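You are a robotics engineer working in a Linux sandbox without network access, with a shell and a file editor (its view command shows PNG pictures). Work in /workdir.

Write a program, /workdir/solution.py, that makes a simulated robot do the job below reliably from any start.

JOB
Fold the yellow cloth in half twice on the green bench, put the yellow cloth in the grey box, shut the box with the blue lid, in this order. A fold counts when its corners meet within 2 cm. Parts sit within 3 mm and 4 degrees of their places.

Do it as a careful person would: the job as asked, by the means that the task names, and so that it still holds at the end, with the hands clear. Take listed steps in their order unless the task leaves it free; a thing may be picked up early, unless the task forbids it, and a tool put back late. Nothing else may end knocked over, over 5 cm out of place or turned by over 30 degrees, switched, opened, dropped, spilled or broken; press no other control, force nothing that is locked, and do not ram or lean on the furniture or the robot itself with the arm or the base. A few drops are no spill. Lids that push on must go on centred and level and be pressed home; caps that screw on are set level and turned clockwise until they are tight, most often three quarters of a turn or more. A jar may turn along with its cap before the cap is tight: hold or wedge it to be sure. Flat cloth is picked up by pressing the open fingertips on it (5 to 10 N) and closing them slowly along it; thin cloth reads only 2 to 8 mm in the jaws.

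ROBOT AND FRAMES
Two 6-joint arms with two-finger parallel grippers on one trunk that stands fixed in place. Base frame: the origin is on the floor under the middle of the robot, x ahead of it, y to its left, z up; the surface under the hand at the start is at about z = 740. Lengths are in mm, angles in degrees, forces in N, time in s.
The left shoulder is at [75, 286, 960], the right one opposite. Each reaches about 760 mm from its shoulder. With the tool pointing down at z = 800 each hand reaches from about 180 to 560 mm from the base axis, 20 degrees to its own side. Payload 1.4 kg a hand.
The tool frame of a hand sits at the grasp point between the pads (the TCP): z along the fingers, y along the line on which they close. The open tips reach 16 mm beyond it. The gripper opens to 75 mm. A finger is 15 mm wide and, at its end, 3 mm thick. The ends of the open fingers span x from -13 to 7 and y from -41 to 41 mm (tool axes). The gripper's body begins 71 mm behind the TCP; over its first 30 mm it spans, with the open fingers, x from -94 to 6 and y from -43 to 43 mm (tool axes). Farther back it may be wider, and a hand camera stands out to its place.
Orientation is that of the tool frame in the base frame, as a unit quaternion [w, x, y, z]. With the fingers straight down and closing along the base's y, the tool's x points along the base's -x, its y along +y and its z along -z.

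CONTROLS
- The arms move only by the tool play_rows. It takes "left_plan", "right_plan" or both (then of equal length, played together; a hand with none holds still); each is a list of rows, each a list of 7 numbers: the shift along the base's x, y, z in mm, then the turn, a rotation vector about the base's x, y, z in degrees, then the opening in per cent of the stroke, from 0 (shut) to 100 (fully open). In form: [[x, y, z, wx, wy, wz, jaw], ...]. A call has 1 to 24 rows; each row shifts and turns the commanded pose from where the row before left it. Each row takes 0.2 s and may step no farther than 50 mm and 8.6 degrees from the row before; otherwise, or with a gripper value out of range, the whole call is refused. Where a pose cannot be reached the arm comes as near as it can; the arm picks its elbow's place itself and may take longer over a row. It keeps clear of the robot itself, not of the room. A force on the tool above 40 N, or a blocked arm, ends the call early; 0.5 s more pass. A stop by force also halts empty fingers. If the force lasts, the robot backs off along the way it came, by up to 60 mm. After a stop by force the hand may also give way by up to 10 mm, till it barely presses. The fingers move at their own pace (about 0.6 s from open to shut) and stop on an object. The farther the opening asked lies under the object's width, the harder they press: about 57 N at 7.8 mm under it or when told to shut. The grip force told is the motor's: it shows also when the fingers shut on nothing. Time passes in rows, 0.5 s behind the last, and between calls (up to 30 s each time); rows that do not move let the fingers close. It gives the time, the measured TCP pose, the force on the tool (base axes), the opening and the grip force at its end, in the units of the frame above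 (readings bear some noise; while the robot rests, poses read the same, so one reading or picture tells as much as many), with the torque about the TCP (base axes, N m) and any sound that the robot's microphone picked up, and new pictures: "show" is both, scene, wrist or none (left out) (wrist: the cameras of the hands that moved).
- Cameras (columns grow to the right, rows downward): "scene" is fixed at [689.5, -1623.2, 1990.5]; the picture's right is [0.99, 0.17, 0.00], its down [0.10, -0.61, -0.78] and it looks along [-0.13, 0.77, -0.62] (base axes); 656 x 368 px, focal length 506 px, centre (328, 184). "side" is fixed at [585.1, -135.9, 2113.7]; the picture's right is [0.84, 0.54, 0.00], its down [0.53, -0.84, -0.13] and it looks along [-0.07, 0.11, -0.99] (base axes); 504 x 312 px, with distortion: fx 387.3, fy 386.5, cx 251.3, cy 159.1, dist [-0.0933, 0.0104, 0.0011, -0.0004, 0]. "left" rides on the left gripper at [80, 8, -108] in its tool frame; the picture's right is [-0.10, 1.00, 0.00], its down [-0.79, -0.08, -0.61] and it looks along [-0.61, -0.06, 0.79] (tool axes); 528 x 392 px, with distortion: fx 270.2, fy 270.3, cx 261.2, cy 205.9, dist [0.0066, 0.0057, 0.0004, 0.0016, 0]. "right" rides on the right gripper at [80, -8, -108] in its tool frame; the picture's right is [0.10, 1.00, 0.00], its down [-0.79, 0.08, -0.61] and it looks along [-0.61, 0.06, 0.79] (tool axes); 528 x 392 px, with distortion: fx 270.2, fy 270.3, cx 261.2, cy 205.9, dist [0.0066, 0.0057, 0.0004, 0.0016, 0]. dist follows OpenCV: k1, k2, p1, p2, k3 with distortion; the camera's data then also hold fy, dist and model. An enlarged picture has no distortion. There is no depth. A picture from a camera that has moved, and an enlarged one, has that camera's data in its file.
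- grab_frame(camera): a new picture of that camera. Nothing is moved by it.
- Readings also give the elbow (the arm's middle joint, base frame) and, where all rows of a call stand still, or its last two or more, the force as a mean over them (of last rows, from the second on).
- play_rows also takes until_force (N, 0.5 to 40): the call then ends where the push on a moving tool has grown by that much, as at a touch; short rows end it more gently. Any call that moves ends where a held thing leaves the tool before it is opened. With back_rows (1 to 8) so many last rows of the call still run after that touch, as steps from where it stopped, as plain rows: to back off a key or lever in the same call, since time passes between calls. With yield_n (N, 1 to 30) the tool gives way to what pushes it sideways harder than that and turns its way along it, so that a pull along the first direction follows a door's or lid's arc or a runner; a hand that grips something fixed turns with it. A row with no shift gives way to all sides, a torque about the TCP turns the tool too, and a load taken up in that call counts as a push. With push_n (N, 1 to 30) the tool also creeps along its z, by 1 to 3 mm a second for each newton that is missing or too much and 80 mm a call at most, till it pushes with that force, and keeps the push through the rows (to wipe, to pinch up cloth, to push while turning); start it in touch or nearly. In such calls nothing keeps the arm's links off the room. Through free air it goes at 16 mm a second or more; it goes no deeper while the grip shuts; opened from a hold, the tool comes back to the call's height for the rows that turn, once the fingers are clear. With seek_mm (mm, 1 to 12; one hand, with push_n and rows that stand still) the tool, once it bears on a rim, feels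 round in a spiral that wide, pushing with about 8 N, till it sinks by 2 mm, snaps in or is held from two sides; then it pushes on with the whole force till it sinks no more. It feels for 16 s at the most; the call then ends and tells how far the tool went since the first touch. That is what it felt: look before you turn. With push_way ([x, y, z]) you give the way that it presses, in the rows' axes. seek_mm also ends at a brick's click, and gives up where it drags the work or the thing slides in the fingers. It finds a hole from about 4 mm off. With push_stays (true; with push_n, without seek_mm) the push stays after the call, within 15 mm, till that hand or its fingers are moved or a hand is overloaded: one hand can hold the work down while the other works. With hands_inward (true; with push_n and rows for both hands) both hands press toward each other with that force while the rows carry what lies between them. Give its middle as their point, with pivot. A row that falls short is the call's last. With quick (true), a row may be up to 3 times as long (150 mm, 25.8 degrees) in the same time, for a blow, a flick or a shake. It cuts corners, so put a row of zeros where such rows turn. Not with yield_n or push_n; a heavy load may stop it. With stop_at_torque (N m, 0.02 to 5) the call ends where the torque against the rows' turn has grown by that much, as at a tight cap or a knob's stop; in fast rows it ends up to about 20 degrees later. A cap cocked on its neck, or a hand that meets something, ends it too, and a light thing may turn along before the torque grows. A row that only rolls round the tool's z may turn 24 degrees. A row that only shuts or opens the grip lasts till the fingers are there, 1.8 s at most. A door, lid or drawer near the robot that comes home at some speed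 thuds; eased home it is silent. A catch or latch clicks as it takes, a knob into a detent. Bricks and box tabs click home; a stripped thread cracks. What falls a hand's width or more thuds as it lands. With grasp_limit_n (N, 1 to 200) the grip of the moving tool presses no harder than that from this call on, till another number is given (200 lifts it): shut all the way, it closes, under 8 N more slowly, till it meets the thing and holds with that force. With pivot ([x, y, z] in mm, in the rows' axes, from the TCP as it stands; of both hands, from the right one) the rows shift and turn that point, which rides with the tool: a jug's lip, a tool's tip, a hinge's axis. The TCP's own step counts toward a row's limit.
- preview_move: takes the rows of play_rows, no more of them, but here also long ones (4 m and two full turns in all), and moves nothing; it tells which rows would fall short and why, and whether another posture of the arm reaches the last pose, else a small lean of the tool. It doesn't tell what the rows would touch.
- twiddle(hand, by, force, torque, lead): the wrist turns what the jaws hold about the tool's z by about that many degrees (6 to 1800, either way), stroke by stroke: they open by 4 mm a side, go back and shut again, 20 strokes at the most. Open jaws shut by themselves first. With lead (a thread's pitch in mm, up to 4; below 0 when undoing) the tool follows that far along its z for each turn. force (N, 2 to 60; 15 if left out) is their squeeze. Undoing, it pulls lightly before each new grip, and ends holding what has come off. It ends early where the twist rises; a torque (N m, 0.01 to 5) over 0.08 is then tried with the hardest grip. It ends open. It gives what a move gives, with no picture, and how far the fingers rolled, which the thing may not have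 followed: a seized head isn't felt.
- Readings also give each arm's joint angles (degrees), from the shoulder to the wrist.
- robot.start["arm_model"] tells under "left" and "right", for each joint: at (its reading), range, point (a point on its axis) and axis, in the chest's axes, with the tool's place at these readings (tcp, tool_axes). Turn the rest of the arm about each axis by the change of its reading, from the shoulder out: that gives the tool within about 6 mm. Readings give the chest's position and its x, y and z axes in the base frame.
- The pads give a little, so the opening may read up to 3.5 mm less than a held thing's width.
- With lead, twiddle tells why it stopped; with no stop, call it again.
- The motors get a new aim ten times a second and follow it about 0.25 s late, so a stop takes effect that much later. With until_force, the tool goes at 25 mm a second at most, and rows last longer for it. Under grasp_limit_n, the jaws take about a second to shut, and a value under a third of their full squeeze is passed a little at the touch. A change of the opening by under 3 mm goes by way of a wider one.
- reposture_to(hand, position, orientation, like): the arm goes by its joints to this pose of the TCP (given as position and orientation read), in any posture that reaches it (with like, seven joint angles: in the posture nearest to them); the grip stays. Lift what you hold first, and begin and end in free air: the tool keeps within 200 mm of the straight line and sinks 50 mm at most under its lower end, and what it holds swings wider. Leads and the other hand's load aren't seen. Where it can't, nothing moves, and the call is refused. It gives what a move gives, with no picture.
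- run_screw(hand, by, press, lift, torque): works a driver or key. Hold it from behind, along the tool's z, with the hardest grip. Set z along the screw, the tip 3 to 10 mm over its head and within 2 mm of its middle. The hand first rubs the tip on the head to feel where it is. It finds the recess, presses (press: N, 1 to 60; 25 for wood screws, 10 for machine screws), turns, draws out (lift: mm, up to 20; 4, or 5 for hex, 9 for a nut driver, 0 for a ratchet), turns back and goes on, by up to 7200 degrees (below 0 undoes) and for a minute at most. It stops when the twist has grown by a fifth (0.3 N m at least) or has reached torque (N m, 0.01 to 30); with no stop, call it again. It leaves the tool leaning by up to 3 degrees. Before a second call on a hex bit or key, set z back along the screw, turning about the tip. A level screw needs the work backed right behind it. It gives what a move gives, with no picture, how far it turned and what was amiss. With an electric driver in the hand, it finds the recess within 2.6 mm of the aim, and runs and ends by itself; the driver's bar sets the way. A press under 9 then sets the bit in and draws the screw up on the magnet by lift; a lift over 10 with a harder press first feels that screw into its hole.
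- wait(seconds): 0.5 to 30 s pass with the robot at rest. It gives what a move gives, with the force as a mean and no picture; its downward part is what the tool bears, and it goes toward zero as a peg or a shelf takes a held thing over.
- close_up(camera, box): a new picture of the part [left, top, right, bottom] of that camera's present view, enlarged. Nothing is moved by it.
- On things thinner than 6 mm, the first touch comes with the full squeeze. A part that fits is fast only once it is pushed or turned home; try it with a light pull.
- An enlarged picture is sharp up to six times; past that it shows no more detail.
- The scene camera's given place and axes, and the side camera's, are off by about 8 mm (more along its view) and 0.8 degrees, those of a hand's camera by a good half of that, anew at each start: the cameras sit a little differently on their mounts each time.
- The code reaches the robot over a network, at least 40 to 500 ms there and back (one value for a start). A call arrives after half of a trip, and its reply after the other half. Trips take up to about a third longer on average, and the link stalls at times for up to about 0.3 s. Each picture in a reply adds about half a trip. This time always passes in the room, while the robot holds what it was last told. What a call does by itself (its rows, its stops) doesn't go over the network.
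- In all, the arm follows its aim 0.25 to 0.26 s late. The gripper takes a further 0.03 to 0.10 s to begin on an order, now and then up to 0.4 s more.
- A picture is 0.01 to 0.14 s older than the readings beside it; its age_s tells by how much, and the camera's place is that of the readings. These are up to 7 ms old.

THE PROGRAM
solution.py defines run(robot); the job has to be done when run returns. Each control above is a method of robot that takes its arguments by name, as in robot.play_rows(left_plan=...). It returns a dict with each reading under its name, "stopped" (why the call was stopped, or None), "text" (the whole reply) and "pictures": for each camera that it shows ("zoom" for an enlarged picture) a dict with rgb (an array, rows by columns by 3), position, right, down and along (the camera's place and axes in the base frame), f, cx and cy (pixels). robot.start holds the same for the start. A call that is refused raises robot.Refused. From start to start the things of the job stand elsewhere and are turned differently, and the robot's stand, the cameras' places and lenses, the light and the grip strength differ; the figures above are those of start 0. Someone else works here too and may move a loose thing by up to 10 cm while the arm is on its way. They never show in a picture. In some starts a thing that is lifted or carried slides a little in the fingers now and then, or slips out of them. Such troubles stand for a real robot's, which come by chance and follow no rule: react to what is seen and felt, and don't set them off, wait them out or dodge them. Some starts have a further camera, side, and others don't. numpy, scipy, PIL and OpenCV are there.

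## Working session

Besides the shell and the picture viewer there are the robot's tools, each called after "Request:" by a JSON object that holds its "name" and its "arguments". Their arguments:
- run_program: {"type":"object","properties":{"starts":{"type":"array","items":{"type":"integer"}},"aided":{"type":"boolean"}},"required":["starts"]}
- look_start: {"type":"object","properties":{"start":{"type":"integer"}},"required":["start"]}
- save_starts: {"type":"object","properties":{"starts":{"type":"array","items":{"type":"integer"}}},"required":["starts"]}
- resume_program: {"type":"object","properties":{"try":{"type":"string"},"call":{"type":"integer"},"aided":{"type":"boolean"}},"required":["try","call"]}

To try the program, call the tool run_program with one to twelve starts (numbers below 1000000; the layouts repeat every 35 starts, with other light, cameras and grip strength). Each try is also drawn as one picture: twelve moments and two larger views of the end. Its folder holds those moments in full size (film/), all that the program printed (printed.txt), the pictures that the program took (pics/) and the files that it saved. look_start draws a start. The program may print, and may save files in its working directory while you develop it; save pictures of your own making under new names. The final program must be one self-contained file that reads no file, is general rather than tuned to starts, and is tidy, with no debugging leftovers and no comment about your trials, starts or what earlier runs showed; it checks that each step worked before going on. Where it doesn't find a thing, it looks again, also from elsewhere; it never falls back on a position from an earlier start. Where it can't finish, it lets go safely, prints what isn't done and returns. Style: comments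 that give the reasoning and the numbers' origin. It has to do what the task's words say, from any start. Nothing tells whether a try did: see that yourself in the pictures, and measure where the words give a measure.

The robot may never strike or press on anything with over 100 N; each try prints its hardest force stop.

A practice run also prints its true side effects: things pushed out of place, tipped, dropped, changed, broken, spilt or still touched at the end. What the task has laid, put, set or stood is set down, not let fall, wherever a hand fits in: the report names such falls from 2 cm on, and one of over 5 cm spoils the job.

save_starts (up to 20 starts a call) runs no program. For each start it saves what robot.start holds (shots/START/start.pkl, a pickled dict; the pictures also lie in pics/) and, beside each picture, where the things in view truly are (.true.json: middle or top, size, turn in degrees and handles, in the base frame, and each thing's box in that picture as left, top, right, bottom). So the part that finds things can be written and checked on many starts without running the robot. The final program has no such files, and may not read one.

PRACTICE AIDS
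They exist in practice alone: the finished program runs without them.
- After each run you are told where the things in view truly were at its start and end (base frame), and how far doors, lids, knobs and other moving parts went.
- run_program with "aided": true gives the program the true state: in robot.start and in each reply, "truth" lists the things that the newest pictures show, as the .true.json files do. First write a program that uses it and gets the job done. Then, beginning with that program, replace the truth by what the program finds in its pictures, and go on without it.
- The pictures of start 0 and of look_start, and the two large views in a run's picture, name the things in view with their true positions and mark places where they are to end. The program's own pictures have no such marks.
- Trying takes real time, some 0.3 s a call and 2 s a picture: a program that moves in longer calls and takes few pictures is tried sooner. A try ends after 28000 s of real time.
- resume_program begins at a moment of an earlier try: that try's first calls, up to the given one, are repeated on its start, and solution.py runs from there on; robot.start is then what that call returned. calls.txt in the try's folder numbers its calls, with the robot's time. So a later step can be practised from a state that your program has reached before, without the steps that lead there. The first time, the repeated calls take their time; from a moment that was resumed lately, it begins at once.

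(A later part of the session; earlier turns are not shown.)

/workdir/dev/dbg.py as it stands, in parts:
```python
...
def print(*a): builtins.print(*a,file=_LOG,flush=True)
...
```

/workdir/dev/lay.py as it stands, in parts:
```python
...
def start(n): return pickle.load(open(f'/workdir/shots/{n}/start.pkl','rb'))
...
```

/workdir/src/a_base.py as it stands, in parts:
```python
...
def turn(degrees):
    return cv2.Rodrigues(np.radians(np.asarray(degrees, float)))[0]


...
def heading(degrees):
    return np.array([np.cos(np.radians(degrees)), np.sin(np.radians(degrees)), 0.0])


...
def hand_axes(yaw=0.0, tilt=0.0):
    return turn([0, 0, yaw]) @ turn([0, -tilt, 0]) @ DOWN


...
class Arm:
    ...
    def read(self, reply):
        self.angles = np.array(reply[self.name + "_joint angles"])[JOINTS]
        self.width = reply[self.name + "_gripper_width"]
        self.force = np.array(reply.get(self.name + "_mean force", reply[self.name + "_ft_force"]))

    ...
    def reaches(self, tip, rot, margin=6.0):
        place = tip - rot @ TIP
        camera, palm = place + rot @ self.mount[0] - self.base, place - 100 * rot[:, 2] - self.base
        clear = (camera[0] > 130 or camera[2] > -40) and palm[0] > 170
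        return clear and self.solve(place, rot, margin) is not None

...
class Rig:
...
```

```bash
cd /workdir && cat src/b_job.py
```

```text
# (forward, outward, distance, yaw, tilt, ahead)
SURVEY = [(0, 120, 380, -10, 0, 18), (0, 120, 330, -95, 0, 20), (60, 130, 260, 45, -10, 15),
          (40, 90, 230, -25, 20, 31), (-90, 160, 260, -50, 0, 15)]
SEARCH = [(400, 150), (600, 150), (400, 400), (600, 400)]
DRAG = 30.0

Fold = namedtuple("Fold", "opening force inset open_inset pull lean thickness")
FIRST = Fold(38.0, 7.0, 12.0, 12.0, 8.0, 20.0, 1.5)
SECOND = Fold(66.0, 7.0, 8.0, 25.0, 4.0, 50.0, 10.0)
SCOOP = dict(opening=50.0, bite=35.0, lean=7.0, sweep=1.0, force=6.0)


def view_from(rig, goals):
    goals = {arm: goal for arm, goal in goals.items() if goal is not None}
    if goals:
        rig.travel(goals, STROKE)
    return [rig.look(arm) for arm in goals]


def search(rig, finder):
    """Looks all over the bench till the finder gives something."""
    views = rig.look_fixed()
    for x, y in SEARCH:
        found = finder(views)
        if found is not None:
            return found
        views += view_from(rig, {arm: viewpoint(arm, np.array([x, arm.side * y, rig.bench]), 400, 0) for arm in rig.arms})
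    return finder(views)


def survey(rig):
    for _ in range(3):
        corners = search(rig, lambda views: find_cloth(views, rig.bench))
        if corners is None:
            raise Trouble("the cloth is not to be seen")
        views = []
        for forward, outward, distance, yaw, tilt, ahead in SURVEY:
            views += view_from(rig, {arm: viewpoint(arm, corners.mean(axis=0) + [forward, arm.side * outward, 0],
                                                    distance, arm.side * yaw, tilt, ahead) for arm in rig.arms})
        corners = find_cloth(views, rig.bench)
        if corners is None:
            continue
        sheet, agreed = calibrate(rig.arms, views, corners, rig.bench)
        if agreed:
            rig.bench = sheet.middle[2]
            for view in views:
                view.place, view.axes = view.arm.camera(view.angles)
            rig.chart(views)
            rig.places = {"cloth": sheet.middle}
            for slab in (BOX, LID):
                pose = spot_slab(views, slab, rig.bench + slab.top)
                rig.places[slab.name] = None if pose is None else pose[0]
            return sheet
        for arm in rig.arms:
            arm.errors = ERROR_MEAN.copy()
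    raise Trouble("the pictures of the cloth do not agree")


def inspect(rig, thickness):
    for _ in range(3):
        middle = rig.places["cloth"]
        views = view_from(rig, {arm: viewpoint(arm, middle + [0, arm.side * 120, 0], 350, -65 * arm.side, ahead=19) for arm in rig.arms})
        rig.chart(views)
        sheet = trace_sheet(views, rig.bench, thickness)
        if sheet is None:
            corners = search(rig, lambda views: find_cloth(views, rig.bench))
            if corners is None:
                break
            rig.places["cloth"] = corners.mean(axis=0)
            continue
        rig.places["cloth"] = sheet.middle
        note("inspect", np.round(sheet.corners[:, :2]).tolist(), sheet.lengths); draw(rig, views, sheet, "inspect")  #D
        if np.linalg.norm(sheet.middle - middle) < 50:
            return sheet
    raise Trouble("the cloth is not to be seen")


def pair(rig, middle, angle, span, tilts, lean=0.0):
    across = heading(angle + 90)
    return {arm: (middle + arm.side * span / 2 * across, turn(-lean * across) @ hand_axes(angle - 90 * arm.side, tilt))
            for arm, tilt in zip(rig.arms, tilts)}


def fold_line(sheet, fold, loose):
    angle = 0.0 if fold is FIRST else wrap(bearing(sheet.edges[sheet.facing(loose)]), 180)
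    left = sheet.facing(heading(angle + 90))
    ends = [sheet.on_edge(k) - sheet.normals[k] * (fold.open_inset if sheet.normals[k] @ loose > 0 else fold.inset)
            for k in (left, (left + 2) % 4)]
    line = ends[0] - ends[1]
    return (ends[0] + ends[1]) / 2 + UP, bearing(line) - 90, np.linalg.norm(line)


def pinch_tilts(rig, fold, middle, angle, span, spare=0.0):
    if fold is FIRST:
        choices = [(15, 15), (24, 15), (15, 24), (24, 24)]
    else:
        choices = [(far, near) if angle < 0 else (near, far) for far, near in ((20, 32), (26, 26), (14, 38), (30, 22))]
    for tilts in choices:
        if all(arm.reaches(tip + 8 * UP + spare * way, rot, 4.0)
               for arm, (tip, rot) in pair(rig, middle, angle, span, tilts).items()
               for way in (unit((tip - arm.base) * [1, 1, 0]), -AHEAD)):
            return np.array(tilts, float)
    return None


def laying(site, way, size, fold):
    """Places of the fold line and shares of the lean, from hanging free to lying with its middle at the site."""
    drop = (size - fold.opening) / 2
    end = site + way * (drop - size / 4)
    return [(end - back * way + high * UP, share) for back, high, share in (
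        (drop + DRAG + 10, drop + 15, 0.5), (drop + DRAG - 5, drop - 8, 0.6), (DRAG + 20, 30, 1), (DRAG, 20, 1), (0, 16, 1))]


def strip_site(rig, size):
    room, sites = rig.room(), []
    for angle in (-55, -50, -45, 45, 50, 55):
        ahead, across = heading(angle), heading(angle + 90)
        rim = np.array([a * ahead * size / 4 + b * across * size / 2 for a in (-1, 0, 1) for b in np.linspace(-1, 1, 7)])
        for x in range(340, 560, 10):
            for y in range(-140, 150, 10):
                site = np.array([x, y, rig.bench])
                margin = min(room(site + rim).min(), room(site + DRAG * ahead + rim).min() + 10)
                if margin > -30 and pinch_tilts(rig, SECOND, site, wrap(angle + 90, 180), size / 2 - 25, 16) is not None:
                    sites.append((2 * max(0, 20 - margin) + 0.5 * abs(abs(angle) - 45) + 0.1 * math.hypot(x - 420, y), angle, site))
    plans = []
    for cost, angle, site in sorted(sites, key=lambda choice: choice[0])[:150]:
        path = [pair(rig, place - back * AHEAD, angle, size, (15, 15), share * FIRST.lean)
                for (place, share), back in zip(laying(site, -heading(angle), size, FIRST)[::4], (0, 8))]
        plans.append((cost + max(arm.ease(*pose)[1] for poses in path for arm, pose in poses.items()), site, angle, path))
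    for cost, site, angle, path in sorted(plans, key=lambda plan: plan[0])[:30]:
        if cost < np.inf and rig.allows([eased(poses) for poses in path]):
            note("strip site", cost, site, angle)  #D
            return site, angle
    raise Trouble("there is no room to lay the cloth")


def packet_site(rig, size):
    room, box = rig.room(), rig.places["box"]
    rim = np.array([[a, b, 0] for a in (-1, 0, 1, 1.4) for b in (-1, 0, 1)]) * size / 4
    clear = -30 if box is None else max(-30, box[1] + BOX.half + 230)
    sites = [np.array([x, y, rig.bench]) for x in range(380, 520, 10) for y in range(-120, 110, 10)]
    return min(sites, key=lambda site: 3 * max(0, 25 - room(site + rim).min()) + math.hypot(site[0] - 440, site[1] - clear)), 0.0


def draw_near(rig, sheet, fold, loose):
    """Pulls the cloth by its near edge to where both hands reach the fold line."""
    room, (middle, angle, span) = rig.room(), fold_line(sheet, fold, loose)
    rim = np.array([sheet.on_edge(k, share) for k in range(4) for share in np.linspace(0, 1, 7)])
    shifts = [np.array([x, y, 0.0]) for x in range(-250, 10, 10) for y in range(-150, 160, 10)]
    shifts.sort(key=lambda shift: math.hypot(shift[0], 2 * shift[1]) + 5 * max(0, 15 - room(rim + shift).min()))
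    shift = next((shift for shift in shifts if pinch_tilts(rig, fold, middle + shift, angle, span, 20) is not None), None)
    if shift is None:
        raise Trouble("the cloth cannot be brought within reach")
    note("draw near", shift)  #D
    near = sheet.facing(-AHEAD)
    poses = {arm: (sheet.on_edge(near, 0.5 - 0.37 * arm.side) - 15 * sheet.normals[near] + UP, hand_axes(0, 25)) for arm in rig.arms}
    rig.travel(raised(poses, 80), 25)
    rig.move([raised(poses, 7)], 70)
    rig.press(poses, 5)
    rig.follow({arm: [arm.order(tip + t * shift, rot, -5 * UP) for t in np.linspace(0.2, 1, 5)] for arm, (tip, rot) in poses.items()}, 50)
    poses = shifted(poses, shift)
    rig.move([poses, raised(poses, 80)], 70)
    rig.places["cloth"] = sheet.middle + shift


def lies_still(views, sheet):
    points = np.array([sheet.on_edge(k, share) - 9 * sheet.normals[k] + 2 * UP for k in range(4) for share in np.linspace(0.1, 0.9, 9)])
    return sum(view.at(view.green, view.pixels(points)).sum() for view in views) < 3


def extent(view, start, way):
    """How far the cloth reaches from a point along a way, or None where its end is hidden."""
    steps = np.arange(40, 200, 1.0)
    pixels = view.pixels(start + np.outer(steps, way))
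    yellow, green = view.at(view.yellow, pixels), view.at(view.green, pixels)
    if not yellow.any():
        return None
    last = np.nonzero(yellow)[0].max()
    return steps[last] if green[last:last + 12].any() else None


def pinch(rig, sheet, grips, opening, force):
    arms = list(grips)
    rig.move([raised(grips, 60), shifted(grips, 7 * UP)], 80, opening)
    rig.settle(shifted(grips, 7 * UP))
    if not lies_still([rig.look(arm) for arm in arms], sheet):
        raise Trouble("the cloth has been moved")
    rig.press(grips, force)
    show(rig, "press", arms, grips)  #D
    rig.hold(arms, list(np.linspace(opening, 0, 2 + int(opening / 6))[1:]) + [0, 0])
    show(rig, "shut", arms, grips)  #D
    if min(arm.width for arm in arms) < EMPTY:
        unpinch(rig, grips, opening, force)
        raise Trouble("the fingers shut on nothing")


def unpinch(rig, grips, opening, force):
    rig.press(grips, force)
    rig.hold(list(grips), list(np.linspace(0, opening + 8, 8)[1:]) + [opening + 8])
    rig.move([grips, raised(grips, 60)], 70)


def carry(rig, stations, speed):
    rig.move([eased(poses) for poses in stations], speed)
    show(rig, "carry", list(stations[0]), stations[-1])  #D
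    if min(arm.width for arm in stations[0]) < EMPTY:
        raise Trouble("the cloth slipped out of the fingers")


def release(rig, poses):
    rig.hold(list(poses), [5, 10, 16, 16])
    back = {arm: (tip - 35 * rot[:, 2], rot) for arm, (tip, rot) in eased(poses).items()}
    apart = {arm: (tip + 40 * rot[:, 0] * [1, 1, 0], rot) for arm, (tip, rot) in back.items()}
    rig.move([eased(back), raised(apart, 80)], 70)


def fold_cloth(rig, sheet, fold, loose, size):
    """Lifts the cloth by both ends of the fold line and lays it down doubled; gives the way its loose ends point."""
    middle, angle, span = fold_line(sheet, fold, loose)
    tilts = pinch_tilts(rig, fold, middle, angle, span, 2)
    if tilts is None:
        draw_near(rig, sheet, fold, loose)
        return None
    rig.travel(raised(pair(rig, middle, angle, span + 40, tilts), 100), fold.opening)
    site, final = strip_site(rig, size) if fold is FIRST else packet_site(rig, size)
    views = [rig.look(arm) for arm in rig.arms]
    if not lies_still(views, sheet):
        raise Trouble("the cloth has been moved")
    sheet = trace_sheet(views, rig.bench, fold.thickness, sheet.corners)
    middle, angle, span = fold_line(sheet, fold, loose)
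    note("fold", np.round(sheet.corners[:, :2]).tolist(), sheet.lengths, middle, angle, span, tilts, site, final)  #D
    grips = pair(rig, middle, angle, span, tilts)
    pinch(rig, sheet, grips, fold.opening, fold.force)
    for arm in rig.arms:
        view = rig.look(arm)
        start = arm.tip() * [1, 1, 0] + UP * (rig.bench + 2) - 14 * arm.side * heading(angle + 90)
        note("extent", arm.name, [extent(view, start, sign * heading(angle)) for sign in (1, -1)]); keep(view.rgb, "shut")  #D
        arm.trim = np.zeros(6)
    rig.move([grips], 80)
    stations = laying(site, -heading(final), size, fold)
    top, last = stations[0][0][2] - middle[2], np.full(2, tilts.mean())
    carry(rig, [pair(rig, middle + high * UP, angle, span + fold.pull, tilts) for high in (15, 60, 100, top)], 70)
    for arm in rig.arms: snap(rig, arm, "lift")  #D
    start = middle + top * UP
    carry(rig, [pair(rig, start + t * (stations[0][0] - start) + 35 * math.sin(math.pi * t) ** 0.5 * UP, angle + t * (final - angle),
                     span + fold.pull, tilts + t * (last - tilts), t * fold.lean / 2) for t in (0.15, 0.5, 0.85, 1.0)], 90)
    rig.places["cloth"] = site
    path = [pair(rig, place, final, span + fold.pull, last, share * fold.lean) for place, share in stations[1:]]
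    carry(rig, path, 50)
    release(rig, path[-1])
    return heading(final)


def shape(sheet, size):
    short, long = np.sort([sheet.lengths[::2].mean(), sheet.lengths[1::2].mean()]) / size
    if short > 0.92:
        return 0
    if 0.42 < short < 0.56 and long > 0.92:
        return 1
    if 0.42 < short and long < 0.57:
        return 2
    return None


def locate(rig, slab, arm, height=None):
    """The box or lid as one hand's camera sees it from above."""
    height = rig.bench + slab.top if height is None else height
    for _ in range(4):
        place = rig.places[slab.name]
        if place is None:
            pose = search(rig, lambda views: spot_slab(views, slab, height))
            if pose is None:
                break
            place = pose[0]
        views = view_from(rig, {arm: viewpoint(arm, place, 310, 0, -10, 21)})
        for view in views: keep(view.rgb, "locate")  #D
        pose = spot_slab(views, slab, height) if views else None
        rig.places[slab.name] = None if pose is None else pose[0]
        if pose is not None and np.linalg.norm(pose[0] - place) < 40:
            pose, sides = trace_slab(views, slab, pose, [10, 10, 1.5, 0.2, 0.2, 5])
            if sides >= 3:
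                rig.chart(views)
                rig.places[slab.name] = pose[0]
                return pose
    raise Trouble(f"the {slab.name} is not to be seen")


def pack(rig, packet, loose, size):
    arm, opening, bite, tilt = rig.right, SCOOP["opening"], SCOOP["bite"], 10.0
    rig.travel({rig.left: rig.home(rig.left)})
    box = locate(rig, BOX, arm)

    def held(place, yaw, lean):
        return {arm: (place, turn(-lean * heading(yaw + 90)) @ hand_axes(yaw + 90, tilt))}

    spine = packet.facing(-loose)
    inward = unit(packet.normals[(spine + 2) % 4] - packet.normals[spine])
    along, angle = np.cross(UP, inward), bearing(inward)
    tip = packet.on_edge(spine) + inward * (bite - opening / 2)
    tip += along * ((packet.middle - tip) @ along) + 3 * UP
    grip = held(tip, angle, SCOOP["lean"])
    rig.travel(raised(grip, 100), opening)
    rig.move([shifted(grip, 12 * UP)], 80, opening)
    rig.settle(shifted(grip, 12 * UP))
    if not lies_still([rig.look(arm)], packet):
        raise Trouble("the cloth has been moved")
    rig.press(grip, SCOOP["force"])
    tipzoom(rig, arm, "Ypress")  #D
    jaws = list(np.linspace(opening, 0, 2 + int(opening / 6))[1:]) + [0, 0]
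    track = [arm.order(tip + inward * SCOOP["sweep"] * (opening - jaw) / 2, grip[arm][1], -SCOOP["force"] * UP) for jaw in jaws]
    rig.play({arm: track[:5]}, jaws[:5]); tipzoom(rig, arm, "Yhalf"); track, jaws = track[5:], jaws[5:]  #D
    rig.play({arm: track}, jaws)
    tip = tip + inward * SCOOP["sweep"] * opening / 2
    show(rig, "shut", [arm], held(tip, angle, SCOOP["lean"])); tipzoom(rig, arm, "Yshut")  #D
    arm.trim = np.zeros(6)
    rig.move([held(tip, angle, SCOOP["lean"])], 80)
    carry(rig, [held(tip + forward * heading(angle) + high * UP, angle, lean)
                for forward, high, lean in ((15, 50, 7), (50, 150, 10), (50, 200, 10))], 70)
    snap(rig, arm, "Yhang")  #D
    yaw = wrap(bearing(box[1][:, 0]), 90)
    floor = box[0] - UP * (BOX.depth - 4)
    path = [held(floor + forward * heading(yaw) + high * UP, yaw, lean)
            for forward, high, lean in ((120, 200, 20), (120, 150, 20), (60, 140, 25), (0, 90, 25), (-30, 35, 25), (-48, 14, 20))]
    carry(rig, path[:1], 110)
    carry(rig, path[1:], 50)
    rig.hold([arm], [5, 10, 14, 14])
    rig.move([raised(path[-1], 25), raised(path[-1], 100)], 60)
    return box


def knob_grip(lid, yaw, tilt):
    rot = turn(np.degrees(np.cross(UP, lid[1][:, 2]))) @ hand_axes(yaw, tilt)
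    return lid[0] + 14.5 * lid[1][:, 2] + rot @ (TIP - [-1, 0, 7]), rot


def carried(grip, lid, goal):
    """The hand pose that brings the lid, held with this grip, to the goal."""
    change = goal[1] @ lid[1].T
    return goal[0] + change @ (grip[0] - lid[0]), change @ grip[1]


def plan_lid(arm, lid, goal, aligned):
    best = np.inf, None, None
    own = wrap(bearing(lid[1][:, 0]), 90)
    for yaw in (own + np.arange(-90, 91, 90) if aligned else np.arange(-90, 91, 15)):
        for tilt in range(5, 45, 5):
            grip = knob_grip(lid, yaw, tilt)
            for quarter in range(4):
                end = goal[0], turn(UP * 90 * quarter) @ goal[1]
                twist = abs(wrap(bearing(end[1][:, 0]) - bearing(lid[1][:, 0])))
                cost = tilt + 0.1 * twist + 0.1 * abs(yaw)
                poses = grip, carried(grip, lid, end)
                if cost < best[0] and all(arm.reaches(tip + UP * high, rot, 8.0) for tip, rot in poses for high in (0, 65)):
                    best = cost, (yaw, tilt), end
    return best[1:]


def take_lid(rig, arm, lid, yaw, tilt):
    grip = {arm: knob_grip(lid, yaw, tilt)}
    rig.travel(raised(grip, 90), 55)
    rig.move([shifted(grip, 35 * UP)], 70)
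    lid, sides = trace_slab([rig.look(arm)], LID, lid, [5, 5, 1, 0.3, 0.3, 3])
    if sides < 2:
        raise Trouble("the lid has been moved")
    grip = {arm: knob_grip(lid, yaw, tilt)}
    rig.move([shifted(grip, 3 * UP)], 50)
    rig.settle(grip, 1.5)
    rig.hold([arm], [40, 30, 20, 10, 10])
    show(rig, "knob", [arm], grip)  #D
    if not 15 < arm.width < 35:
        raise Trouble("the fingers missed the knob")
    in_hand = (arm.tip(), arm.pose()[1]), lid
    arm.trim = np.zeros(6)
    rig.move([shifted(grip, 20 * UP)], 40)
    return lid_in_hand(rig, arm, in_hand)


def lid_in_hand(rig, arm, in_hand):
    """Where the held lid is now; gives the hand's pose and the lid's."""
    if not 15 < arm.width < 35:
        raise Trouble("the lid slipped out of the fingers")
    hand = arm.tip(), arm.pose()[1]
    view = rig.look(arm)
    keep(view.rgb, "held"); note("expect", carried(in_hand[1], in_hand[0], hand)[0])  #D
    lid, sides = trace_slab([view], LID, carried(in_hand[1], in_hand[0], hand), [3, 3, 1.5, 1, 1, 3])
    return hand, lid


def drop_lid(rig, arm):
    rig.hold([arm], [28, 34, 42, 50, 50])
    arm.trim = np.zeros(6)
    hand = {arm: (arm.tip(), arm.pose()[1])}
    rig.move([raised(hand, 40), raised(hand, 90)], 70)


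def relay(rig, lid):
    arm, room = rig.left, rig.room()
    rim = np.array([[a, b, 0] for a in (-1, 0, 1) for b in (-1, 0, 1)]) * LID.half
    sites = [np.array([x, y, rig.bench + LID.top]) for x in range(340, 500, 10) for y in range(-80, 90, 10)]
    site = min(sites, key=lambda site: 3 * max(0, 25 - room(site + rim).min()) + math.hypot(site[0] - 400, site[1]))
    grip, goal = plan_lid(arm, lid, (site, np.eye(3)), False)
    note("relay", site, grip)  #D
    if grip is None:
        raise Trouble("the lid is out of reach")
    hand, lid = take_lid(rig, arm, lid, *grip)
    over = goal[0] + 18 * UP, goal[1]
    rig.move([{arm: carried(hand, lid, between(lid, over, t))} for t in (0.25, 0.5, 0.75, 1)], 100)
    rig.places["lid"] = site
    hand, lid = lid_in_hand(rig, arm, (hand, lid))
    poses = {arm: carried(hand, lid, goal)}
    rig.move([shifted(poses, 3 * UP)], 40)
    rig.press(poses, 3)
    show(rig, "set", [arm], poses)  #D
    rig.move([poses], 40)
    drop_lid(rig, arm)


def put_on(rig, lid, box, grip, goal):
    arm = rig.right
    hand, lid = take_lid(rig, arm, lid, *grip)
    over = goal[0] + 16 * UP, goal[1]
    high = np.r_[lid[0][:2], max(lid[0][2], over[0][2])], lid[1]
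    rig.move([{arm: carried(hand, lid, high)}], 60)
    underside(rig, high[0])  #D
    rig.move([{arm: carried(hand, lid, between(high, over, t))} for t in (0.25, 0.5, 0.75, 1)], 100)
    hand, lid = lid_in_hand(rig, arm, (hand, lid))
    poses = {arm: carried(hand, lid, goal)}
    rig.move([shifted(poses, 10 * UP)], 30)
    rig.settle(shifted(poses, 10 * UP), 0.7)
    truth(rig, "above")  #D
    rig.press(poses, 5)
    show(rig, "seat", [arm], poses); truth(rig, "seat")  #D
    rig.move([poses], 40)
    drop_lid(rig, arm)
    rig.places["lid"] = goal[0]


def shut(rig):
    rig.travel({rig.right: rig.home(rig.right)})
    relay(rig, locate(rig, LID, rig.left))
    rig.travel({rig.left: rig.home(rig.left)})
    box = locate(rig, BOX, rig.right)
    lid = locate(rig, LID, rig.right)
    grip, goal = plan_lid(rig.right, lid, (box[0] + UP * LID.depth, box[1]), True)
    note("put on", grip)  #D
    put_on(rig, lid, box, grip, goal)
    locate(rig, LID, rig.right, goal[0][2])


def let_go(rig):
    for arm in rig.arms:
        arm.trim = np.zeros(6)
    rig.hold(rig.arms, [10, 20, 30])
    rig.move([raised({arm: (arm.tip(), arm.pose()[1]) for arm in rig.arms}, 80)], 70)


def run(robot):
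    rig = Rig(robot)
    begin(rig)  #D
    sheet = survey(rig)
    size, loose = sheet.lengths.mean(), AHEAD
    for _ in range(7):
        try:
            folds = shape(sheet, size)
            note("== state", folds, rig.reply["time_s"]); checkpoint(rig, f"s{folds}", sheet=(sheet.corners, sheet.bows), loose=loose, size=size); corner_views(rig, sheet, folds, loose)  #D
            if folds is None:
                print("not done")
                return
            if folds == 2:
                pack(rig, sheet, loose, size)
                break
            pointing = fold_cloth(rig, sheet, (FIRST, SECOND)[folds], loose, size)
            loose = loose if pointing is None else pointing
        except Trouble as trouble:
            note("TROUBLE", trouble)  #D
            let_go(rig)
        sheet = inspect(rig, 10.0)
    box_view(rig); checkpoint(rig, "in")  #D
    shut(rig)
    rig.travel({arm: rig.home(arm) for arm in rig.arms})
    truth(rig, "end")  #D
```

```bash
cd /workdir && cat dev/e17.py dev/e18.py dev/e19.py; cat dev/b.sh dev/x.sh dev/v.sh dev/g.sh dev/res.sh
```

```text
def fold1(rig, sheet, size, site, final, P):
    fold=FIRST
    middle, angle, span = fold_line(sheet, fold, AHEAD)
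    tilts = pinch_tilts(rig, fold, middle, angle, span, 2)
    rig.travel(raised(pair(rig, middle, angle, span + 40, tilts), 100), fold.opening)
    views = [rig.look(arm) for arm in rig.arms]
    sheet = trace_sheet(views, rig.bench, fold.thickness, sheet.corners)
    middle, angle, span = fold_line(sheet, fold, AHEAD)
    grips = pair(rig, middle, angle, span, tilts)
    pinch(rig, sheet, grips, fold.opening, fold.force)
    for arm in rig.arms: arm.trim = np.zeros(6)
    rig.move([grips], 80)
    way=heading(final)
    stations = laying(site, way, size, fold)
    top, last = stations[0][0][2] - middle[2], np.full(2, 10.)
    carry(rig, [pair(rig, middle + high * UP, angle, span + fold.pull, tilts) for high in (15, 60, 100, top)], 70)
    start = middle + top * UP
    carry(rig, [pair(rig, start + t * (stations[0][0] - start) + 35 * math.sin(math.pi * t) ** 0.5 * UP, angle + t * (final - angle),
                     span + fold.pull, tilts + t * (last - tilts), 0) for t in (0.15, 0.5, 0.85, 1.0)], 90)
    rig.places["cloth"] = site
    path = [pair(rig, place, final, span + fold.pull, last, -share * P['lean']) for place, share in stations[1:]]
    carry(rig, path, 50)
    jaws=[5,10,16,24,30]
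    rig.play({a:[a.order(*eased(shifted(path[-1],way*j/2))[a]) for j in jaws] for a in rig.arms},jaws)
    end=shifted(path[-1],way*(15+P['push'])-P['down']*UP)
    rig.move([eased(end),raised(end,70)],50)
    return -way

def fold2(rig, sheet, size, loose, P):
    k=sheet.facing(loose); s=(k+2)%4
    def line(sheet):
        n=unit(sheet.normals[k]-sheet.normals[s]); along=np.cross(UP,n)
        centre=(sheet.on_edge((k+1)%4)+sheet.on_edge((k+3)%4))/2
        edge=sheet.on_edge(k); edge=edge+along*((centre-edge)@along)
        ends=[edge-P['oi']*n, edge-P['width']*n]
        ends.sort(key=lambda p:-p[1]); l=ends[0]-ends[1]
        return (ends[0]+ends[1])/2+UP, bearing(l)-90, np.linalg.norm(l)
    middle,angle,span=line(sheet)
    tilts=np.array((P['far'],P['near']) if angle<0 else (P['near'],P['far']),float)
    tilts=np.array((P['far'],P['near']) if heading(angle+90)[0]>0 else (P['near'],P['far']),float)
    rig.travel(raised(pair(rig,middle,angle,span+40,tilts),80),P['opening'])
    views=[rig.look(a) for a in rig.arms]
    again=trace_sheet([views[0 if loose[1]>0 else 1]],rig.bench,4.0,sheet.corners); note('edge again',(again.on_edge(k)-sheet.on_edge(k))@sheet.normals[k], 'width',(sheet.on_edge(k)-sheet.on_edge(s))@sheet.normals[k])
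    middle,angle,span=line(sheet); note('fold2',middle,angle,span,tilts,sheet.lengths,sheet.bows[k],sheet.bows[s])
    grips=pair(rig,middle,angle,span,tilts)
    rig.open_side=np.sign(loose[1])
    oa,sa=rig.arms if loose[1]>0 else rig.arms[::-1]
    rig.move([raised(grips, 40), shifted(grips, 9 * UP)], 80, P['opening'])
    rig.settle(shifted(grips, 9 * UP))
    rig.press(grips, P['force']); show(rig,'press',None,grips); tipzoom(rig,sa,'Xp',100)
    rig.hold(rig.arms, list(np.linspace(P['opening'], 0, 2 + int(P['opening'] / 6))[1:]) + [0, 0]); show(rig,'shut',None,grips); tipzoom(rig,sa,'Xs',100)
    for arm in rig.arms: arm.trim = np.zeros(6)
    rig.move([grips], 80)
    fold=Fold(P['opening'],7,0,0,P['pull'],P['lean2'],10)
    site,final=packet_site(rig,size)
    stations = laying(site, -heading(final), size, fold)
    top, last = stations[0][0][2] - middle[2], np.full(2, tilts.mean())
    carry(rig, [pair(rig, middle + high * UP, angle, span + fold.pull, tilts) for high in (15, 60, 100, top)], 70)
    tipzoom(rig,oa,'Xlift',150); tipzoom(rig,sa,'Xlift',150)
    start = middle + top * UP
    carry(rig, [pair(rig, start + t * (stations[0][0] - start) + 35 * math.sin(math.pi * t) ** 0.5 * UP, angle + t * (final - angle),
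                     span + fold.pull, tilts + t * (last - tilts), t * fold.lean / 2) for t in (0.15, 0.5, 0.85, 1.0)], 90)
    rig.places["cloth"] = site
    path = [pair(rig, place, final, span + fold.pull, last, share * fold.lean) for place, share in stations[1:]]
    carry(rig, path, 50)
    release(rig, path[-1])
    return heading(final)

D=dict(lean=10,push=15,down=6,oi=6,width=143,far=10,near=30,opening=38,force=7,pull=4,lean2=40)
VAR={1:dict(width=141),2:dict(width=147),12:dict(width=147),13:dict(width=141),14:dict(width=152),15:dict(width=152)}
def run(robot):
    rig=Rig(robot); begin(rig); L,R=rig.arms
    P={**D,**VAR[which(robot)]}; note('VAR',VAR[which(robot)])
    sg=1 if which(robot) in (2,14,13) else -1
    sheet=survey(rig); size=sheet.lengths.mean()
    loose=fold1(rig,sheet,size,np.array([410.,20*sg,rig.bench]),-45*sg,P)
    sheet=inspect(rig,10.0)
    checkpoint(rig,'s1',sheet=(sheet.corners,sheet.bows),loose=loose,size=size)
    loose=fold2(rig,sheet,size,loose,P)
    sheet=inspect(rig,10.0); corner_views(rig,sheet,2,loose)
    checkpoint(rig,'s2',sheet=(sheet.corners,sheet.bows),loose=loose,size=size)
TILTS=((24,24),(19,29),(29,19),(14,34),(34,14))
def side_by_side(rig, middle, angle, span, leans, spare=0.0):
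    for lean in leans:
      for tilts in TILTS:
        if all(arm.reaches(tip + spare * way, rot, 4.0) for arm, (tip, rot) in pair(rig, middle, angle, span, tilts, lean).items()
               for way in (unit((tip - arm.base) * [1, 1, 0]), -AHEAD)):
            return np.array(tilts, float), lean
    return None

def sweep(rig, arm, pin, way, opening, force):
    jaws=list(np.linspace(opening,0,2+int(opening/6))[1:])+[0,0]
    rig.play({arm:[arm.order(pin[0]-way*j/2,pin[1],-force*UP+P['side']*way) for j in jaws]},jaws)
    note('  swept',arm.name,'w',arm.width,'lag',(pin[0]-arm.tip())@way,'z',arm.tip()[2]-rig.bench)
    arm.trim=np.zeros(6)

def track(views, sheet, end, bench, shift):
    pivot=sheet.on_edge(end); points=np.vstack([v.on_level(v.cloth_border(3),bench+2) for v in views])
    def local(x,p): return (p-pivot-np.r_[x[:2],0])@turn(UP*x[2])+pivot
    x=np.r_[shift[:2],0]
    for gate in (40,20,10):
        p=local(x,points); off=outline_miss(p[:,:2],sheet.corners[:,:2],sheet.bows)[0]
        near=points[((pivot-p)@sheet.normals[end]<75)&(np.abs(off)<gate)]
        x=fit([(lambda x:outline_miss(local(x,near)[:,:2],sheet.corners[:,:2],sheet.bows)[0],np.arange(3))],np.r_[shift[:2],0],[30,30,10],[gate/2,gate/4,gate/5],x)
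    note('track',x,shift,len(near))
    return Sheet((sheet.corners-pivot)@turn(UP*x[2]).T+pivot+np.r_[x[:2],0],sheet.bows)

def frame(sheet, loose):
    k=sheet.facing(loose); way=unit(sheet.edges[k]); ends=[sheet.corners[k],sheet.corners[(k+1)%4]]
    if way[0]<0: way,ends=-way,ends[::-1]
    return way,-sheet.normals[k],ends

def flip(rig, sheet, loose):
    bite,opening=P['bite'],P['opening']
    way,inward,(near,far)=frame(sheet,loose); angle=bearing(way); span=P['span']
    oa,sa=rig.arms if loose[1]>0 else rig.arms[::-1]
    middle=near+bite*way+(P['inset']+span/2)*inward+UP
    tilts,_=side_by_side(rig,middle-way*opening/2,angle,span,[P['lean']])
    pins=pair(rig,middle,angle,span,tilts,P['lean'])
    radius=(far-near)@way/2-bite
    for drag in range(0,200,10):
        last=side_by_side(rig,middle+(2*radius-drag)*way+10*UP,angle,span,range(0,P['most']+1,5),20)
        if last is not None: break
    note('flip',middle,angle,tilts,'drag',drag,radius,last)
    grips=shifted(pins,-way*opening/2)
    rig.travel(raised(grips,70),opening)
    rig.move([shifted(grips,25*UP)],80); rig.move([shifted(grips,12*UP)],50); rig.settle(shifted(grips,12*UP))
    rig.press(grips,P['force']); show(rig,'press',None,grips)
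    sweep(rig,sa,pins[sa],way,opening,P['force'])
    up=P['up'][0]*way-P['up'][1]*inward+P['up'][2]*UP
    rig.move([{sa:pins[sa]},eased(shifted({sa:pins[sa]},up*[.3,.3,.55])),eased(shifted({sa:pins[sa]},up))],50)
    tipzoom(rig,oa,'Xraised',90)
    sweep(rig,oa,pins[oa],way,opening,P['force2']); tipzoom(rig,oa,'Xshut',90)
    rig.move([{oa:pins[oa]}],80)
    carry(rig,[pair(rig,middle+(35*way+55*UP),angle,span,tilts)],50)
    tipzoom(rig,oa,'Xup',130)
    if drag:
        carry(rig,[pair(rig,middle+(25-drag)*way+55*UP,angle,span,tilts)],50)
    carry(rig,[pair(rig,middle+(radius-15-drag)*way+(radius-5)*UP,angle,span,tilts),pair(rig,middle+(radius+15-drag)*way+(radius-10)*UP,angle,span,last[0],last[1]/2)],60)
    views=[rig.look(a) for a in rig.arms]
    moved=track(views,sheet,sheet.facing(way),rig.bench,-drag*way)
    way,inward,(near,far)=frame(moved,loose); angle=bearing(way)
    end=far-(bite+P['short'])*way+(P['inset']+span/2)*inward
    tilts,lean=side_by_side(rig,end+P['high']*UP,angle,span,range(0,45,5),15); note('release',end,tilts,lean)
    path=[pair(rig,end-back*way+h*UP,angle,span,tilts,lean) for back,h in ((60,65),(20,25),(0,P['high']))]
    carry(rig,path,50); rig.settle(path[-1])
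    tipzoom(rig,oa,'Xlaid',90)
    jaws=[6,14,24,34,44,44]
    rig.play({a:[a.order(*eased(shifted(path[-1],way*j/2))[a]) for j in jaws] for a in rig.arms},jaws)
    end=shifted(path[-1],way*(22+P['iron']))
    rig.move([eased(end),raised(end,70)],50)
    rig.places['cloth']=moved.middle+75*way
    rig.open_side=np.sign(loose[1]); rig.way=way
    return way

D=dict(bite=26,opening=34,force=7,force2=4,side=1,lean=2,high=12,iron=15,span=118,inset=14,up=(35,20,55),most=15,short=2)
VAR={1:{},2:{},12:dict(up=(50,28,60)),13:dict(up=(50,28,60)),14:dict(bite=32,opening=40),15:dict(bite=32,opening=40)}
def run(robot):
    global strip_site,P
    rig=Rig(robot); begin(rig); L,R=rig.arms
    P={**D,**VAR[which(robot)]}; note('VAR',VAR[which(robot)])
    sg=1 if which(robot) in (1,2,14,13) else -1
    strip_site=lambda rig,size:(np.array([445.,-30*sg,rig.bench]),-55*sg)
    sheet=survey(rig); size=sheet.lengths.mean()
    loose=fold_cloth(rig,sheet,FIRST,AHEAD,size)
    sheet=inspect(rig,10.0)
    checkpoint(rig,'s1',sheet=(sheet.corners,sheet.bows),loose=loose,size=size)
    try: loose=flip(rig,sheet,loose)
    except Trouble as t: note('TROUBLE',t); return
    sheet=inspect(rig,10.0); corner_views(rig,sheet,2,loose)
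    checkpoint(rig,'s2',sheet=(sheet.corners,sheet.bows),loose=loose,size=size)
def sweep(rig, arm, pin, way, opening, force, gap):
    tip,rot=pin; extra=np.zeros(3)
    def go(jaws): rig.play({arm:[arm.order(tip+extra-way*j/2,rot,-force*UP) for j in jaws]},jaws)
    marks=np.linspace(opening,gap,3)
    for j0,j1 in zip(marks,marks[1:]):
        go(list(np.linspace(j0,j1,4)[1:]))
        for _ in range(3):
            lag=(tip-way*j1/2-arm.tip())*[1,1,0]
            note('  step',arm.width,'lag',lag@way,lag@np.cross(UP,way),'z',arm.tip()[2]-rig.bench,'F',arm.force)
            if np.linalg.norm(lag)<2: break
            extra=extra+0.9*lag; go([j1,j1])
    go([gap/2,0,0,0])
    note('  swept',arm.name,'w',arm.width,'lag',(tip-arm.tip())@way,'z',arm.tip()[2]-rig.bench)
    arm.trim=np.zeros(6)

def pack(rig, packet, loose, size):
    arm, opening, bite, tilt = rig.right, P["opening"], P["bite"], P['tilt']
    rig.travel({rig.left: rig.home(rig.left)})
    box = locate(rig, BOX, arm)
    def held(place, yaw, lean):
        return {arm: (place, turn(-lean * heading(yaw + 90)) @ hand_axes(yaw + 90, tilt))}
    spine = packet.facing(-loose)
    inward = unit(packet.normals[(spine + 2) % 4] - packet.normals[spine])
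    along, angle = np.cross(UP, inward), bearing(inward)
    tip = packet.on_edge(spine) + inward * bite
    tip += along * ((packet.middle - tip) @ along) + 3 * UP
    pin = held(tip, angle, P["lean"]); grip=shifted(pin,-inward*opening/2)
    rig.travel(raised(grip, 100), opening)
    rig.move([shifted(grip, 25 * UP)], 80, opening)
    rig.settle(shifted(grip, 25 * UP))
    rig.press(grip, P["force"])
    tipzoom(rig, arm, "Ypress",120)
    sweep(rig,arm,pin[arm],inward,opening,P['force'],P['gap'])
    tipzoom(rig, arm, "Yshut",120)
    rig.move([pin], 80)
    carry(rig, [held(tip + forward * heading(angle) + high * UP, angle, lean)
                for forward, high, lean in ((15, 50, 7), (50, 150, 10), (50, 200, 10))], 70)
    tipzoom(rig, arm, "Yhang",170)
    yaw = wrap(bearing(box[1][:, 0]), 90)
    floor = box[0] - UP * (BOX.depth - 4)
    end=bite-76-2
    path = [held(floor + forward * heading(yaw) + high * UP, yaw, lean)
            for forward, high, lean in ((120, 200, 20), (120, 150, 20), (60, 140, 25), (0, 90, 25), (end+18, 35, 25), (end, 14, 25))]
    carry(rig, path[:1], 110)
    carry(rig, path[1:], 50)
    tipzoom(rig, arm, "Ylaid",170)
    rig.hold([arm], [6, 12, 20, 28, 36, 36])
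    tipzoom(rig, arm, "Yopen",170)
    rig.move([raised(shifted(path[-1],-12*heading(yaw)), 28), raised(shifted(path[-1],-25*heading(yaw)), 100)], 50)
    return box

def run(robot):
    rig,kw=resume(robot); sheet=Sheet(*kw['sheet']); loose=kw['loose']
    for k,v in dict(lean=4,bite=30,opening=42,force=8,gap=16,tilt=10).items(): P.setdefault(k,v)
    note(P)
    pack(rig,sheet,loose,kw['size'])
    box_view(rig)
cd /workdir
if [ -n "$1" ]; then python3 -c "
import base64,zlib,sys
print('CK=',base64.b64encode(zlib.compress(open('$1','rb').read())))" > dev/_ck.py; cat src/a_base.py src/b_job.py src/dbg.py dev/_ck.py $2 > solution.py
else cat src/a_base.py src/b_job.py src/dbg.py > solution.py; fi
python3 -m py_compile solution.py; python3 -m pyflakes solution.py 2>/dev/null | grep -v "multiple\|unused"; date
cd /workdir; cat src/a_base.py src/b_job.py src/dbg.py "$@" dev/wrap.py > solution.py; python3 -m py_compile solution.py; date
# usage: v.sh ck exp.py 'dict(...)'
cd /workdir; echo "P=$3" > dev/_p.py; bash dev/b.sh $1 "$2 dev/_p.py dev/wrap.py"
# usage: g.sh 'grep pattern' 'picture glob' cols width  -> over the starts of the newest run
cd /workdir; rm -f dev/m.png; date; n=$(ls runs | tail -1 | cut -c1-3); f=""
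for d in $(ls -dv runs/${n}_*); do echo "## $d"; grep -E "$1" $d/log.txt | sed -E "s/\[.*err.*\] w/w/; s/array//g" | grep -v "moved. [123] " | cut -c1-${W:-170}; f="$f $(ls $d/$2 2>/dev/null)"; done
[ -n "$3" ] && python3 dev/mont.py $3 $4 $f
cd /workdir; date; d=$(ls -dt runs/*_start$1 | head -1); cat $d/log.txt; python3 dev/mont.py ${2:-6} ${3:-320} $d/z*.png
```

```bash
cd /workdir && cat dev/t_flip.py | head -30; cat dev/wrap.py; cat runs/033_start12/log.txt | cut -c1-200 | tail -32; ls runs/033_start12
```

```text
import pickle,types,sys
exec(open('/workdir/src/a_base.py').read()); exec(open('/workdir/src/b_job.py').read())
def note(*a): pass
st=pickle.load(open('/workdir/shots/0/start.pkl','rb'))
rig=Rig(types.SimpleNamespace(start=st)); print(rig.left.lengths, rig.left.shoulder, rig.left.base, rig.left.limits.tolist(), rig.left.wrist)
T=((26,26),(20,32),(32,20),(14,38),(38,14),(8,44),(44,8))
for th in (45,35,20,0):
  for name,lean,z in (('pick',3,741),('rel0',0,750),('rel-20',-20,750)):
    print('theta',th,name)
    for x in range(280,560,20):
        row=''
        for y in range(-160,121,20):
            ok=[i for i,t in enumerate(T) if all(a.reaches(*p,4.0) for a,p in pair(rig,np.array([x,y,z*1.]),th,110,t,lean).items())]
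            row+=str(ok[0]) if ok else '.'
        if row.strip('.'): print(' ',x,row)

_run=run
def run(robot):
    import traceback
    try: _run(robot)
    except Exception as e: note('TROUBLE crash',repr(e),[f'{f.name}:{f.lineno}' for f in traceback.extract_tb(e.__traceback__)][1:])
carry l 47.4 [394.4 205.6 889.4] err [ 1.5 -2.4  1.1] [-0.7 -0.4 -0.7] F [-1.5  1.   0.3] w 2.1
carry r 47.4 [625.7  42.3 880.3] err [-4.4  0.4 -8.1] [ 16.1 -23.3  -6.4] F [-0.1  0.5 -0.5] w 2.0
  [moved] 37 52.8 yellow cloth [447.0, 36.0, 744.0] 
carry l 52.8 [295.3  65.3 756.8] err [ 1.6 -1.1  0.3] [-0.8  0.1 -0. ] F [ 0.1  1.  -0.8] w 2.0
carry r 52.8 [527.4 -96.1 754.2] err [-3.6  3.6 -2.3] [  0.1   0.6 -17.2] F [ 1.6  0.8 -1.2] w 2.0
inspect [[527.0, -115.0], [609.0, 13.0], [359.0, 185.0], [288.0, 66.0]] [151.7 303.7 138.5 299.5]
CHECKPOINT s1 call 43
flip [338.6 110.4 741.5] -34.57 [24. 24.] drag 20 125.83 (array([19., 29.]), 15)
settled l 69.4 [358.6 168.8 752.8] err [ 0.5  0.2 -0.7] [ 0.2 -0.1  0. ] F [ 1.8 -0.2  0.7] w 34.4
settled r 69.4 [289.5  70.  752.2] err [-1.6 -1.4 -1.3] [-0.2  0.2 -0.1] F [-1.4 -1.7  0. ] w 34.0
press l 71.6 [359.4 169.5 742.4] err [1.3 0.9 0.9] [-0.3 -0.3  0.2] F [0.6 1.5 7.6] w 34.4
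press r 71.6 [289.3  69.7 744.7] err [-1.8 -1.7  3.2] [-0.8  0.3  0. ] F [-2.5 -1.  12.1] w 34.0
  swept right w 3.6 lag 2.29 z 4.3
  swept left w 2.7 lag 0.3 z 2.63
  [moved] 57 82.9 yellow cloth [450.0, 33.0, 753.0] 
carry l 82.9 [379.  154.1 784.5] err [-21.9  15.  -12. ] [ 2.9  4.6 -1.2] F [-7.4  4.4 -2.5] w 2.7
carry r 82.9 [363.2  49.9 814.1] err [29.2  7.9 17.6] [ 3.  -5.  -4.2] F [ 5.1 -2.   2.9] w 2.3
carry l 84.7 [378.4 161.4 790. ] err [ 2.2  5.3 -6.5] [ 1.4  0.  -0.2] F [ 4.  -0.2 -2.3] w 2.7
carry r 84.7 [312.6  64.4 801.9] err [3.4 5.4 5.4] [ 1.2 -0.8 -0.3] F [-0.3 -2.1  1.7] w 2.6
  [moved] 60 87.8 yellow cloth [467.0, 19.0, 771.0] 
carry l 87.8 [470.   91.9 853.5] err [-1.6  1.5 -3.8] [0.  0.6 0. ] F [ 1.6 -0.3  0.2] w 2.7
carry r 87.8 [400.6  -5.2 854.2] err [-4.   1.6 -3.1] [-0.3  1.  -0. ] F [ 0.6  1.5 -0.8] w 2.6
track [-6.9 -4.5 -1.8] [-16.5  11.3   0. ] 146
release [538.  -35.  740.5] [24. 24.] 20
  [moved] 63 92.4 yellow cloth [507.0, -9.0, 747.0] 
carry l 92.4 [572.7  16.4 753.2] err [-0.3  3.8  0.7] [0.4 0.2 0.3] F [-3.7  1.   1.6] w 2.7
carry r 92.4 [501.4 -78.4 757.6] err [-1.5  4.1  5.1] [ 1.  -0.   0.3] F [-2.  -1.   2.1] w 2.6
settled l 95.4 [574.7  14.3 750.7] err [ 1.7  1.8 -1.8] [ 0.3 -0.1  0.3] F [-0.4  1.6 -1.4] w 2.7
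settled r 95.4 [503.7 -80.2 754.7] err [0.7 2.3 2.2] [ 0.3 -0.2  0.3] F [-2.8 -0.6  3.9] w 2.6
  [moved] 69 100.0 yellow cloth [513.0, -19.0, 745.0] 
inspect [[419.0, -43.0], [536.0, -128.0], [616.0, 3.0], [492.0, 85.0]] [144.9 152.6 149.  147. ]
CHECKPOINT s2 call 78
calls.txt
film
film.png
log.txt
pics
printed.txt
s1_43.ck
s2_78.ck
solution.py
z01_shut.png
z02_shut.png
z03_lift_l.png
z04_lift_r.png
z05_inspect_l.png
z06_inspect_r.png
z07_Xraised_l.png
z08_Xshut_l.png
z09_Xup_l.png
z10_Xlaid_l.png
z11_inspect_l.png
z12_inspect_r.png
z13_Xpacket.png
z14_Xside.png
```

```bash
cd /workdir && cat > dev/t_spat.py <<'E'
import pickle,types,sys
exec(open('/workdir/src/a_base.py').read()); exec(open('/workdir/src/b_job.py').read())
def note(*a): pass
st=pickle.load(open('/workdir/shots/0/start.pkl','rb'))
rig=Rig(types.SimpleNamespace(start=st)); a=rig.right
print(a.lengths,a.shoulder,a.base,a.limits.tolist(),a.wrist)
def held(yaw,lean,tilt=0,s=1): return turn(-lean*heading(yaw+90))@hand_axes(yaw+90*s,tilt)
for lean in (45,60):
 for s in (1,-1):
  for yaw in (-35,0,35):
    print('lean',lean,'s',s,'yaw',yaw)
    for x in range(340,640,40):
        row=''.join('#' if a.reaches(np.array([x,y,742.]),held(yaw,lean,0,s),5) else '.' for y in range(-440,161,20))
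        if '#' in row: print(' ',x,row)
E
python3 dev/t_spat.py
```

```text
(np.float64(264.0222210675752), np.float64(252.17012114840256), np.float64(73.94196977342358)) [19.98491917  0.05482365 40.9       ] [  60.2 -300.1  919.1] [[-148.0, 173.0], [-88.0, 118.0], [2.0, 175.0], [-88.0, 88.0], [2.0, 178.0], [-118.0, 118.0]] [-4.40440188e+01  1.25311085e-02 -1.66281584e+02]
lean 45 s 1 yaw -35
  340 ##########################.....
  380 #########################......
  420 ########################.......
  460 #######################........
  500 ######################.........
  540 ####################...........
  580 ##################.............
  620 ################...............
lean 45 s 1 yaw 0
  340 .........######################
  380 ###############################
  420 ###############################
  460 ##############################.
  500 #############################..
  540 ############################...
  580 ##########################.....
  620 ########################.......
lean 45 s 1 yaw 35
  340 ..............#################
  380 ..........#####################
  420 ..........#####################
  460 ..........#####################
  500 ..........#####################
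  540 ..........#####################
  580 ...........####################
  620 ...........##################..
lean 45 s -1 yaw -35
  340 #..............................
  380 #####..........................
  420 #####..........................
  460 #####..........................
  500 #####..........................
  540 #####..........................
  580 ####...........................
  620 ####...........................
lean 45 s -1 yaw 0
  340 ######.........................
  380 ################...............
  420 #################..............
  460 ##################.............
  500 ###################............
  540 ####################...........
  580 ######################.........
  620 #######################........
lean 45 s -1 yaw 35
  340 ###############################
  380 ###############################
  420 ###############################
  460 ###############################
  500 ###############################
  540 ###############################
  580 ###############################
  620 ##############################.
lean 60 s 1 yaw -35
  340 ....####################.......
  380 ..######################.......
  420 #######################........
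  460 #######################........
  500 ######################.........
  540 #####################..........
  580 ###################............
  620 ##################.............
lean 60 s 1 yaw 0
  340 .............##################
  380 ............###################
  420 ...........####################
  460 ##......#######################
  500 ##############################.
  540 #############################..
  580 ############################...
  620 ##########################.....
lean 60 s 1 yaw 35
  340 ....................###########
  380 ....................###########
  420 ..................#############
  460 .........######################
  500 .........######################
  540 .........######################
  580 ........#######################
  620 ........#######################
lean 60 s -1 yaw -35
  460 ######.........................
  500 ######.........................
  540 ######.........................
  580 #######........................
  620 #######........................
lean 60 s -1 yaw 0
  340 ##.............................
  380 ###............................
  420 ####............##.............
  460 #######......#######...........
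  500 ######################.........
  540 ########################.......
  580 #########################......
  620 ###########################....
lean 60 s -1 yaw 35
  340 ###########............########
  380 #############.......###########
  420 ###############################
  460 ###############################
  500 ###############################
  540 ###############################
  580 ###############################
  620 ###############################
```

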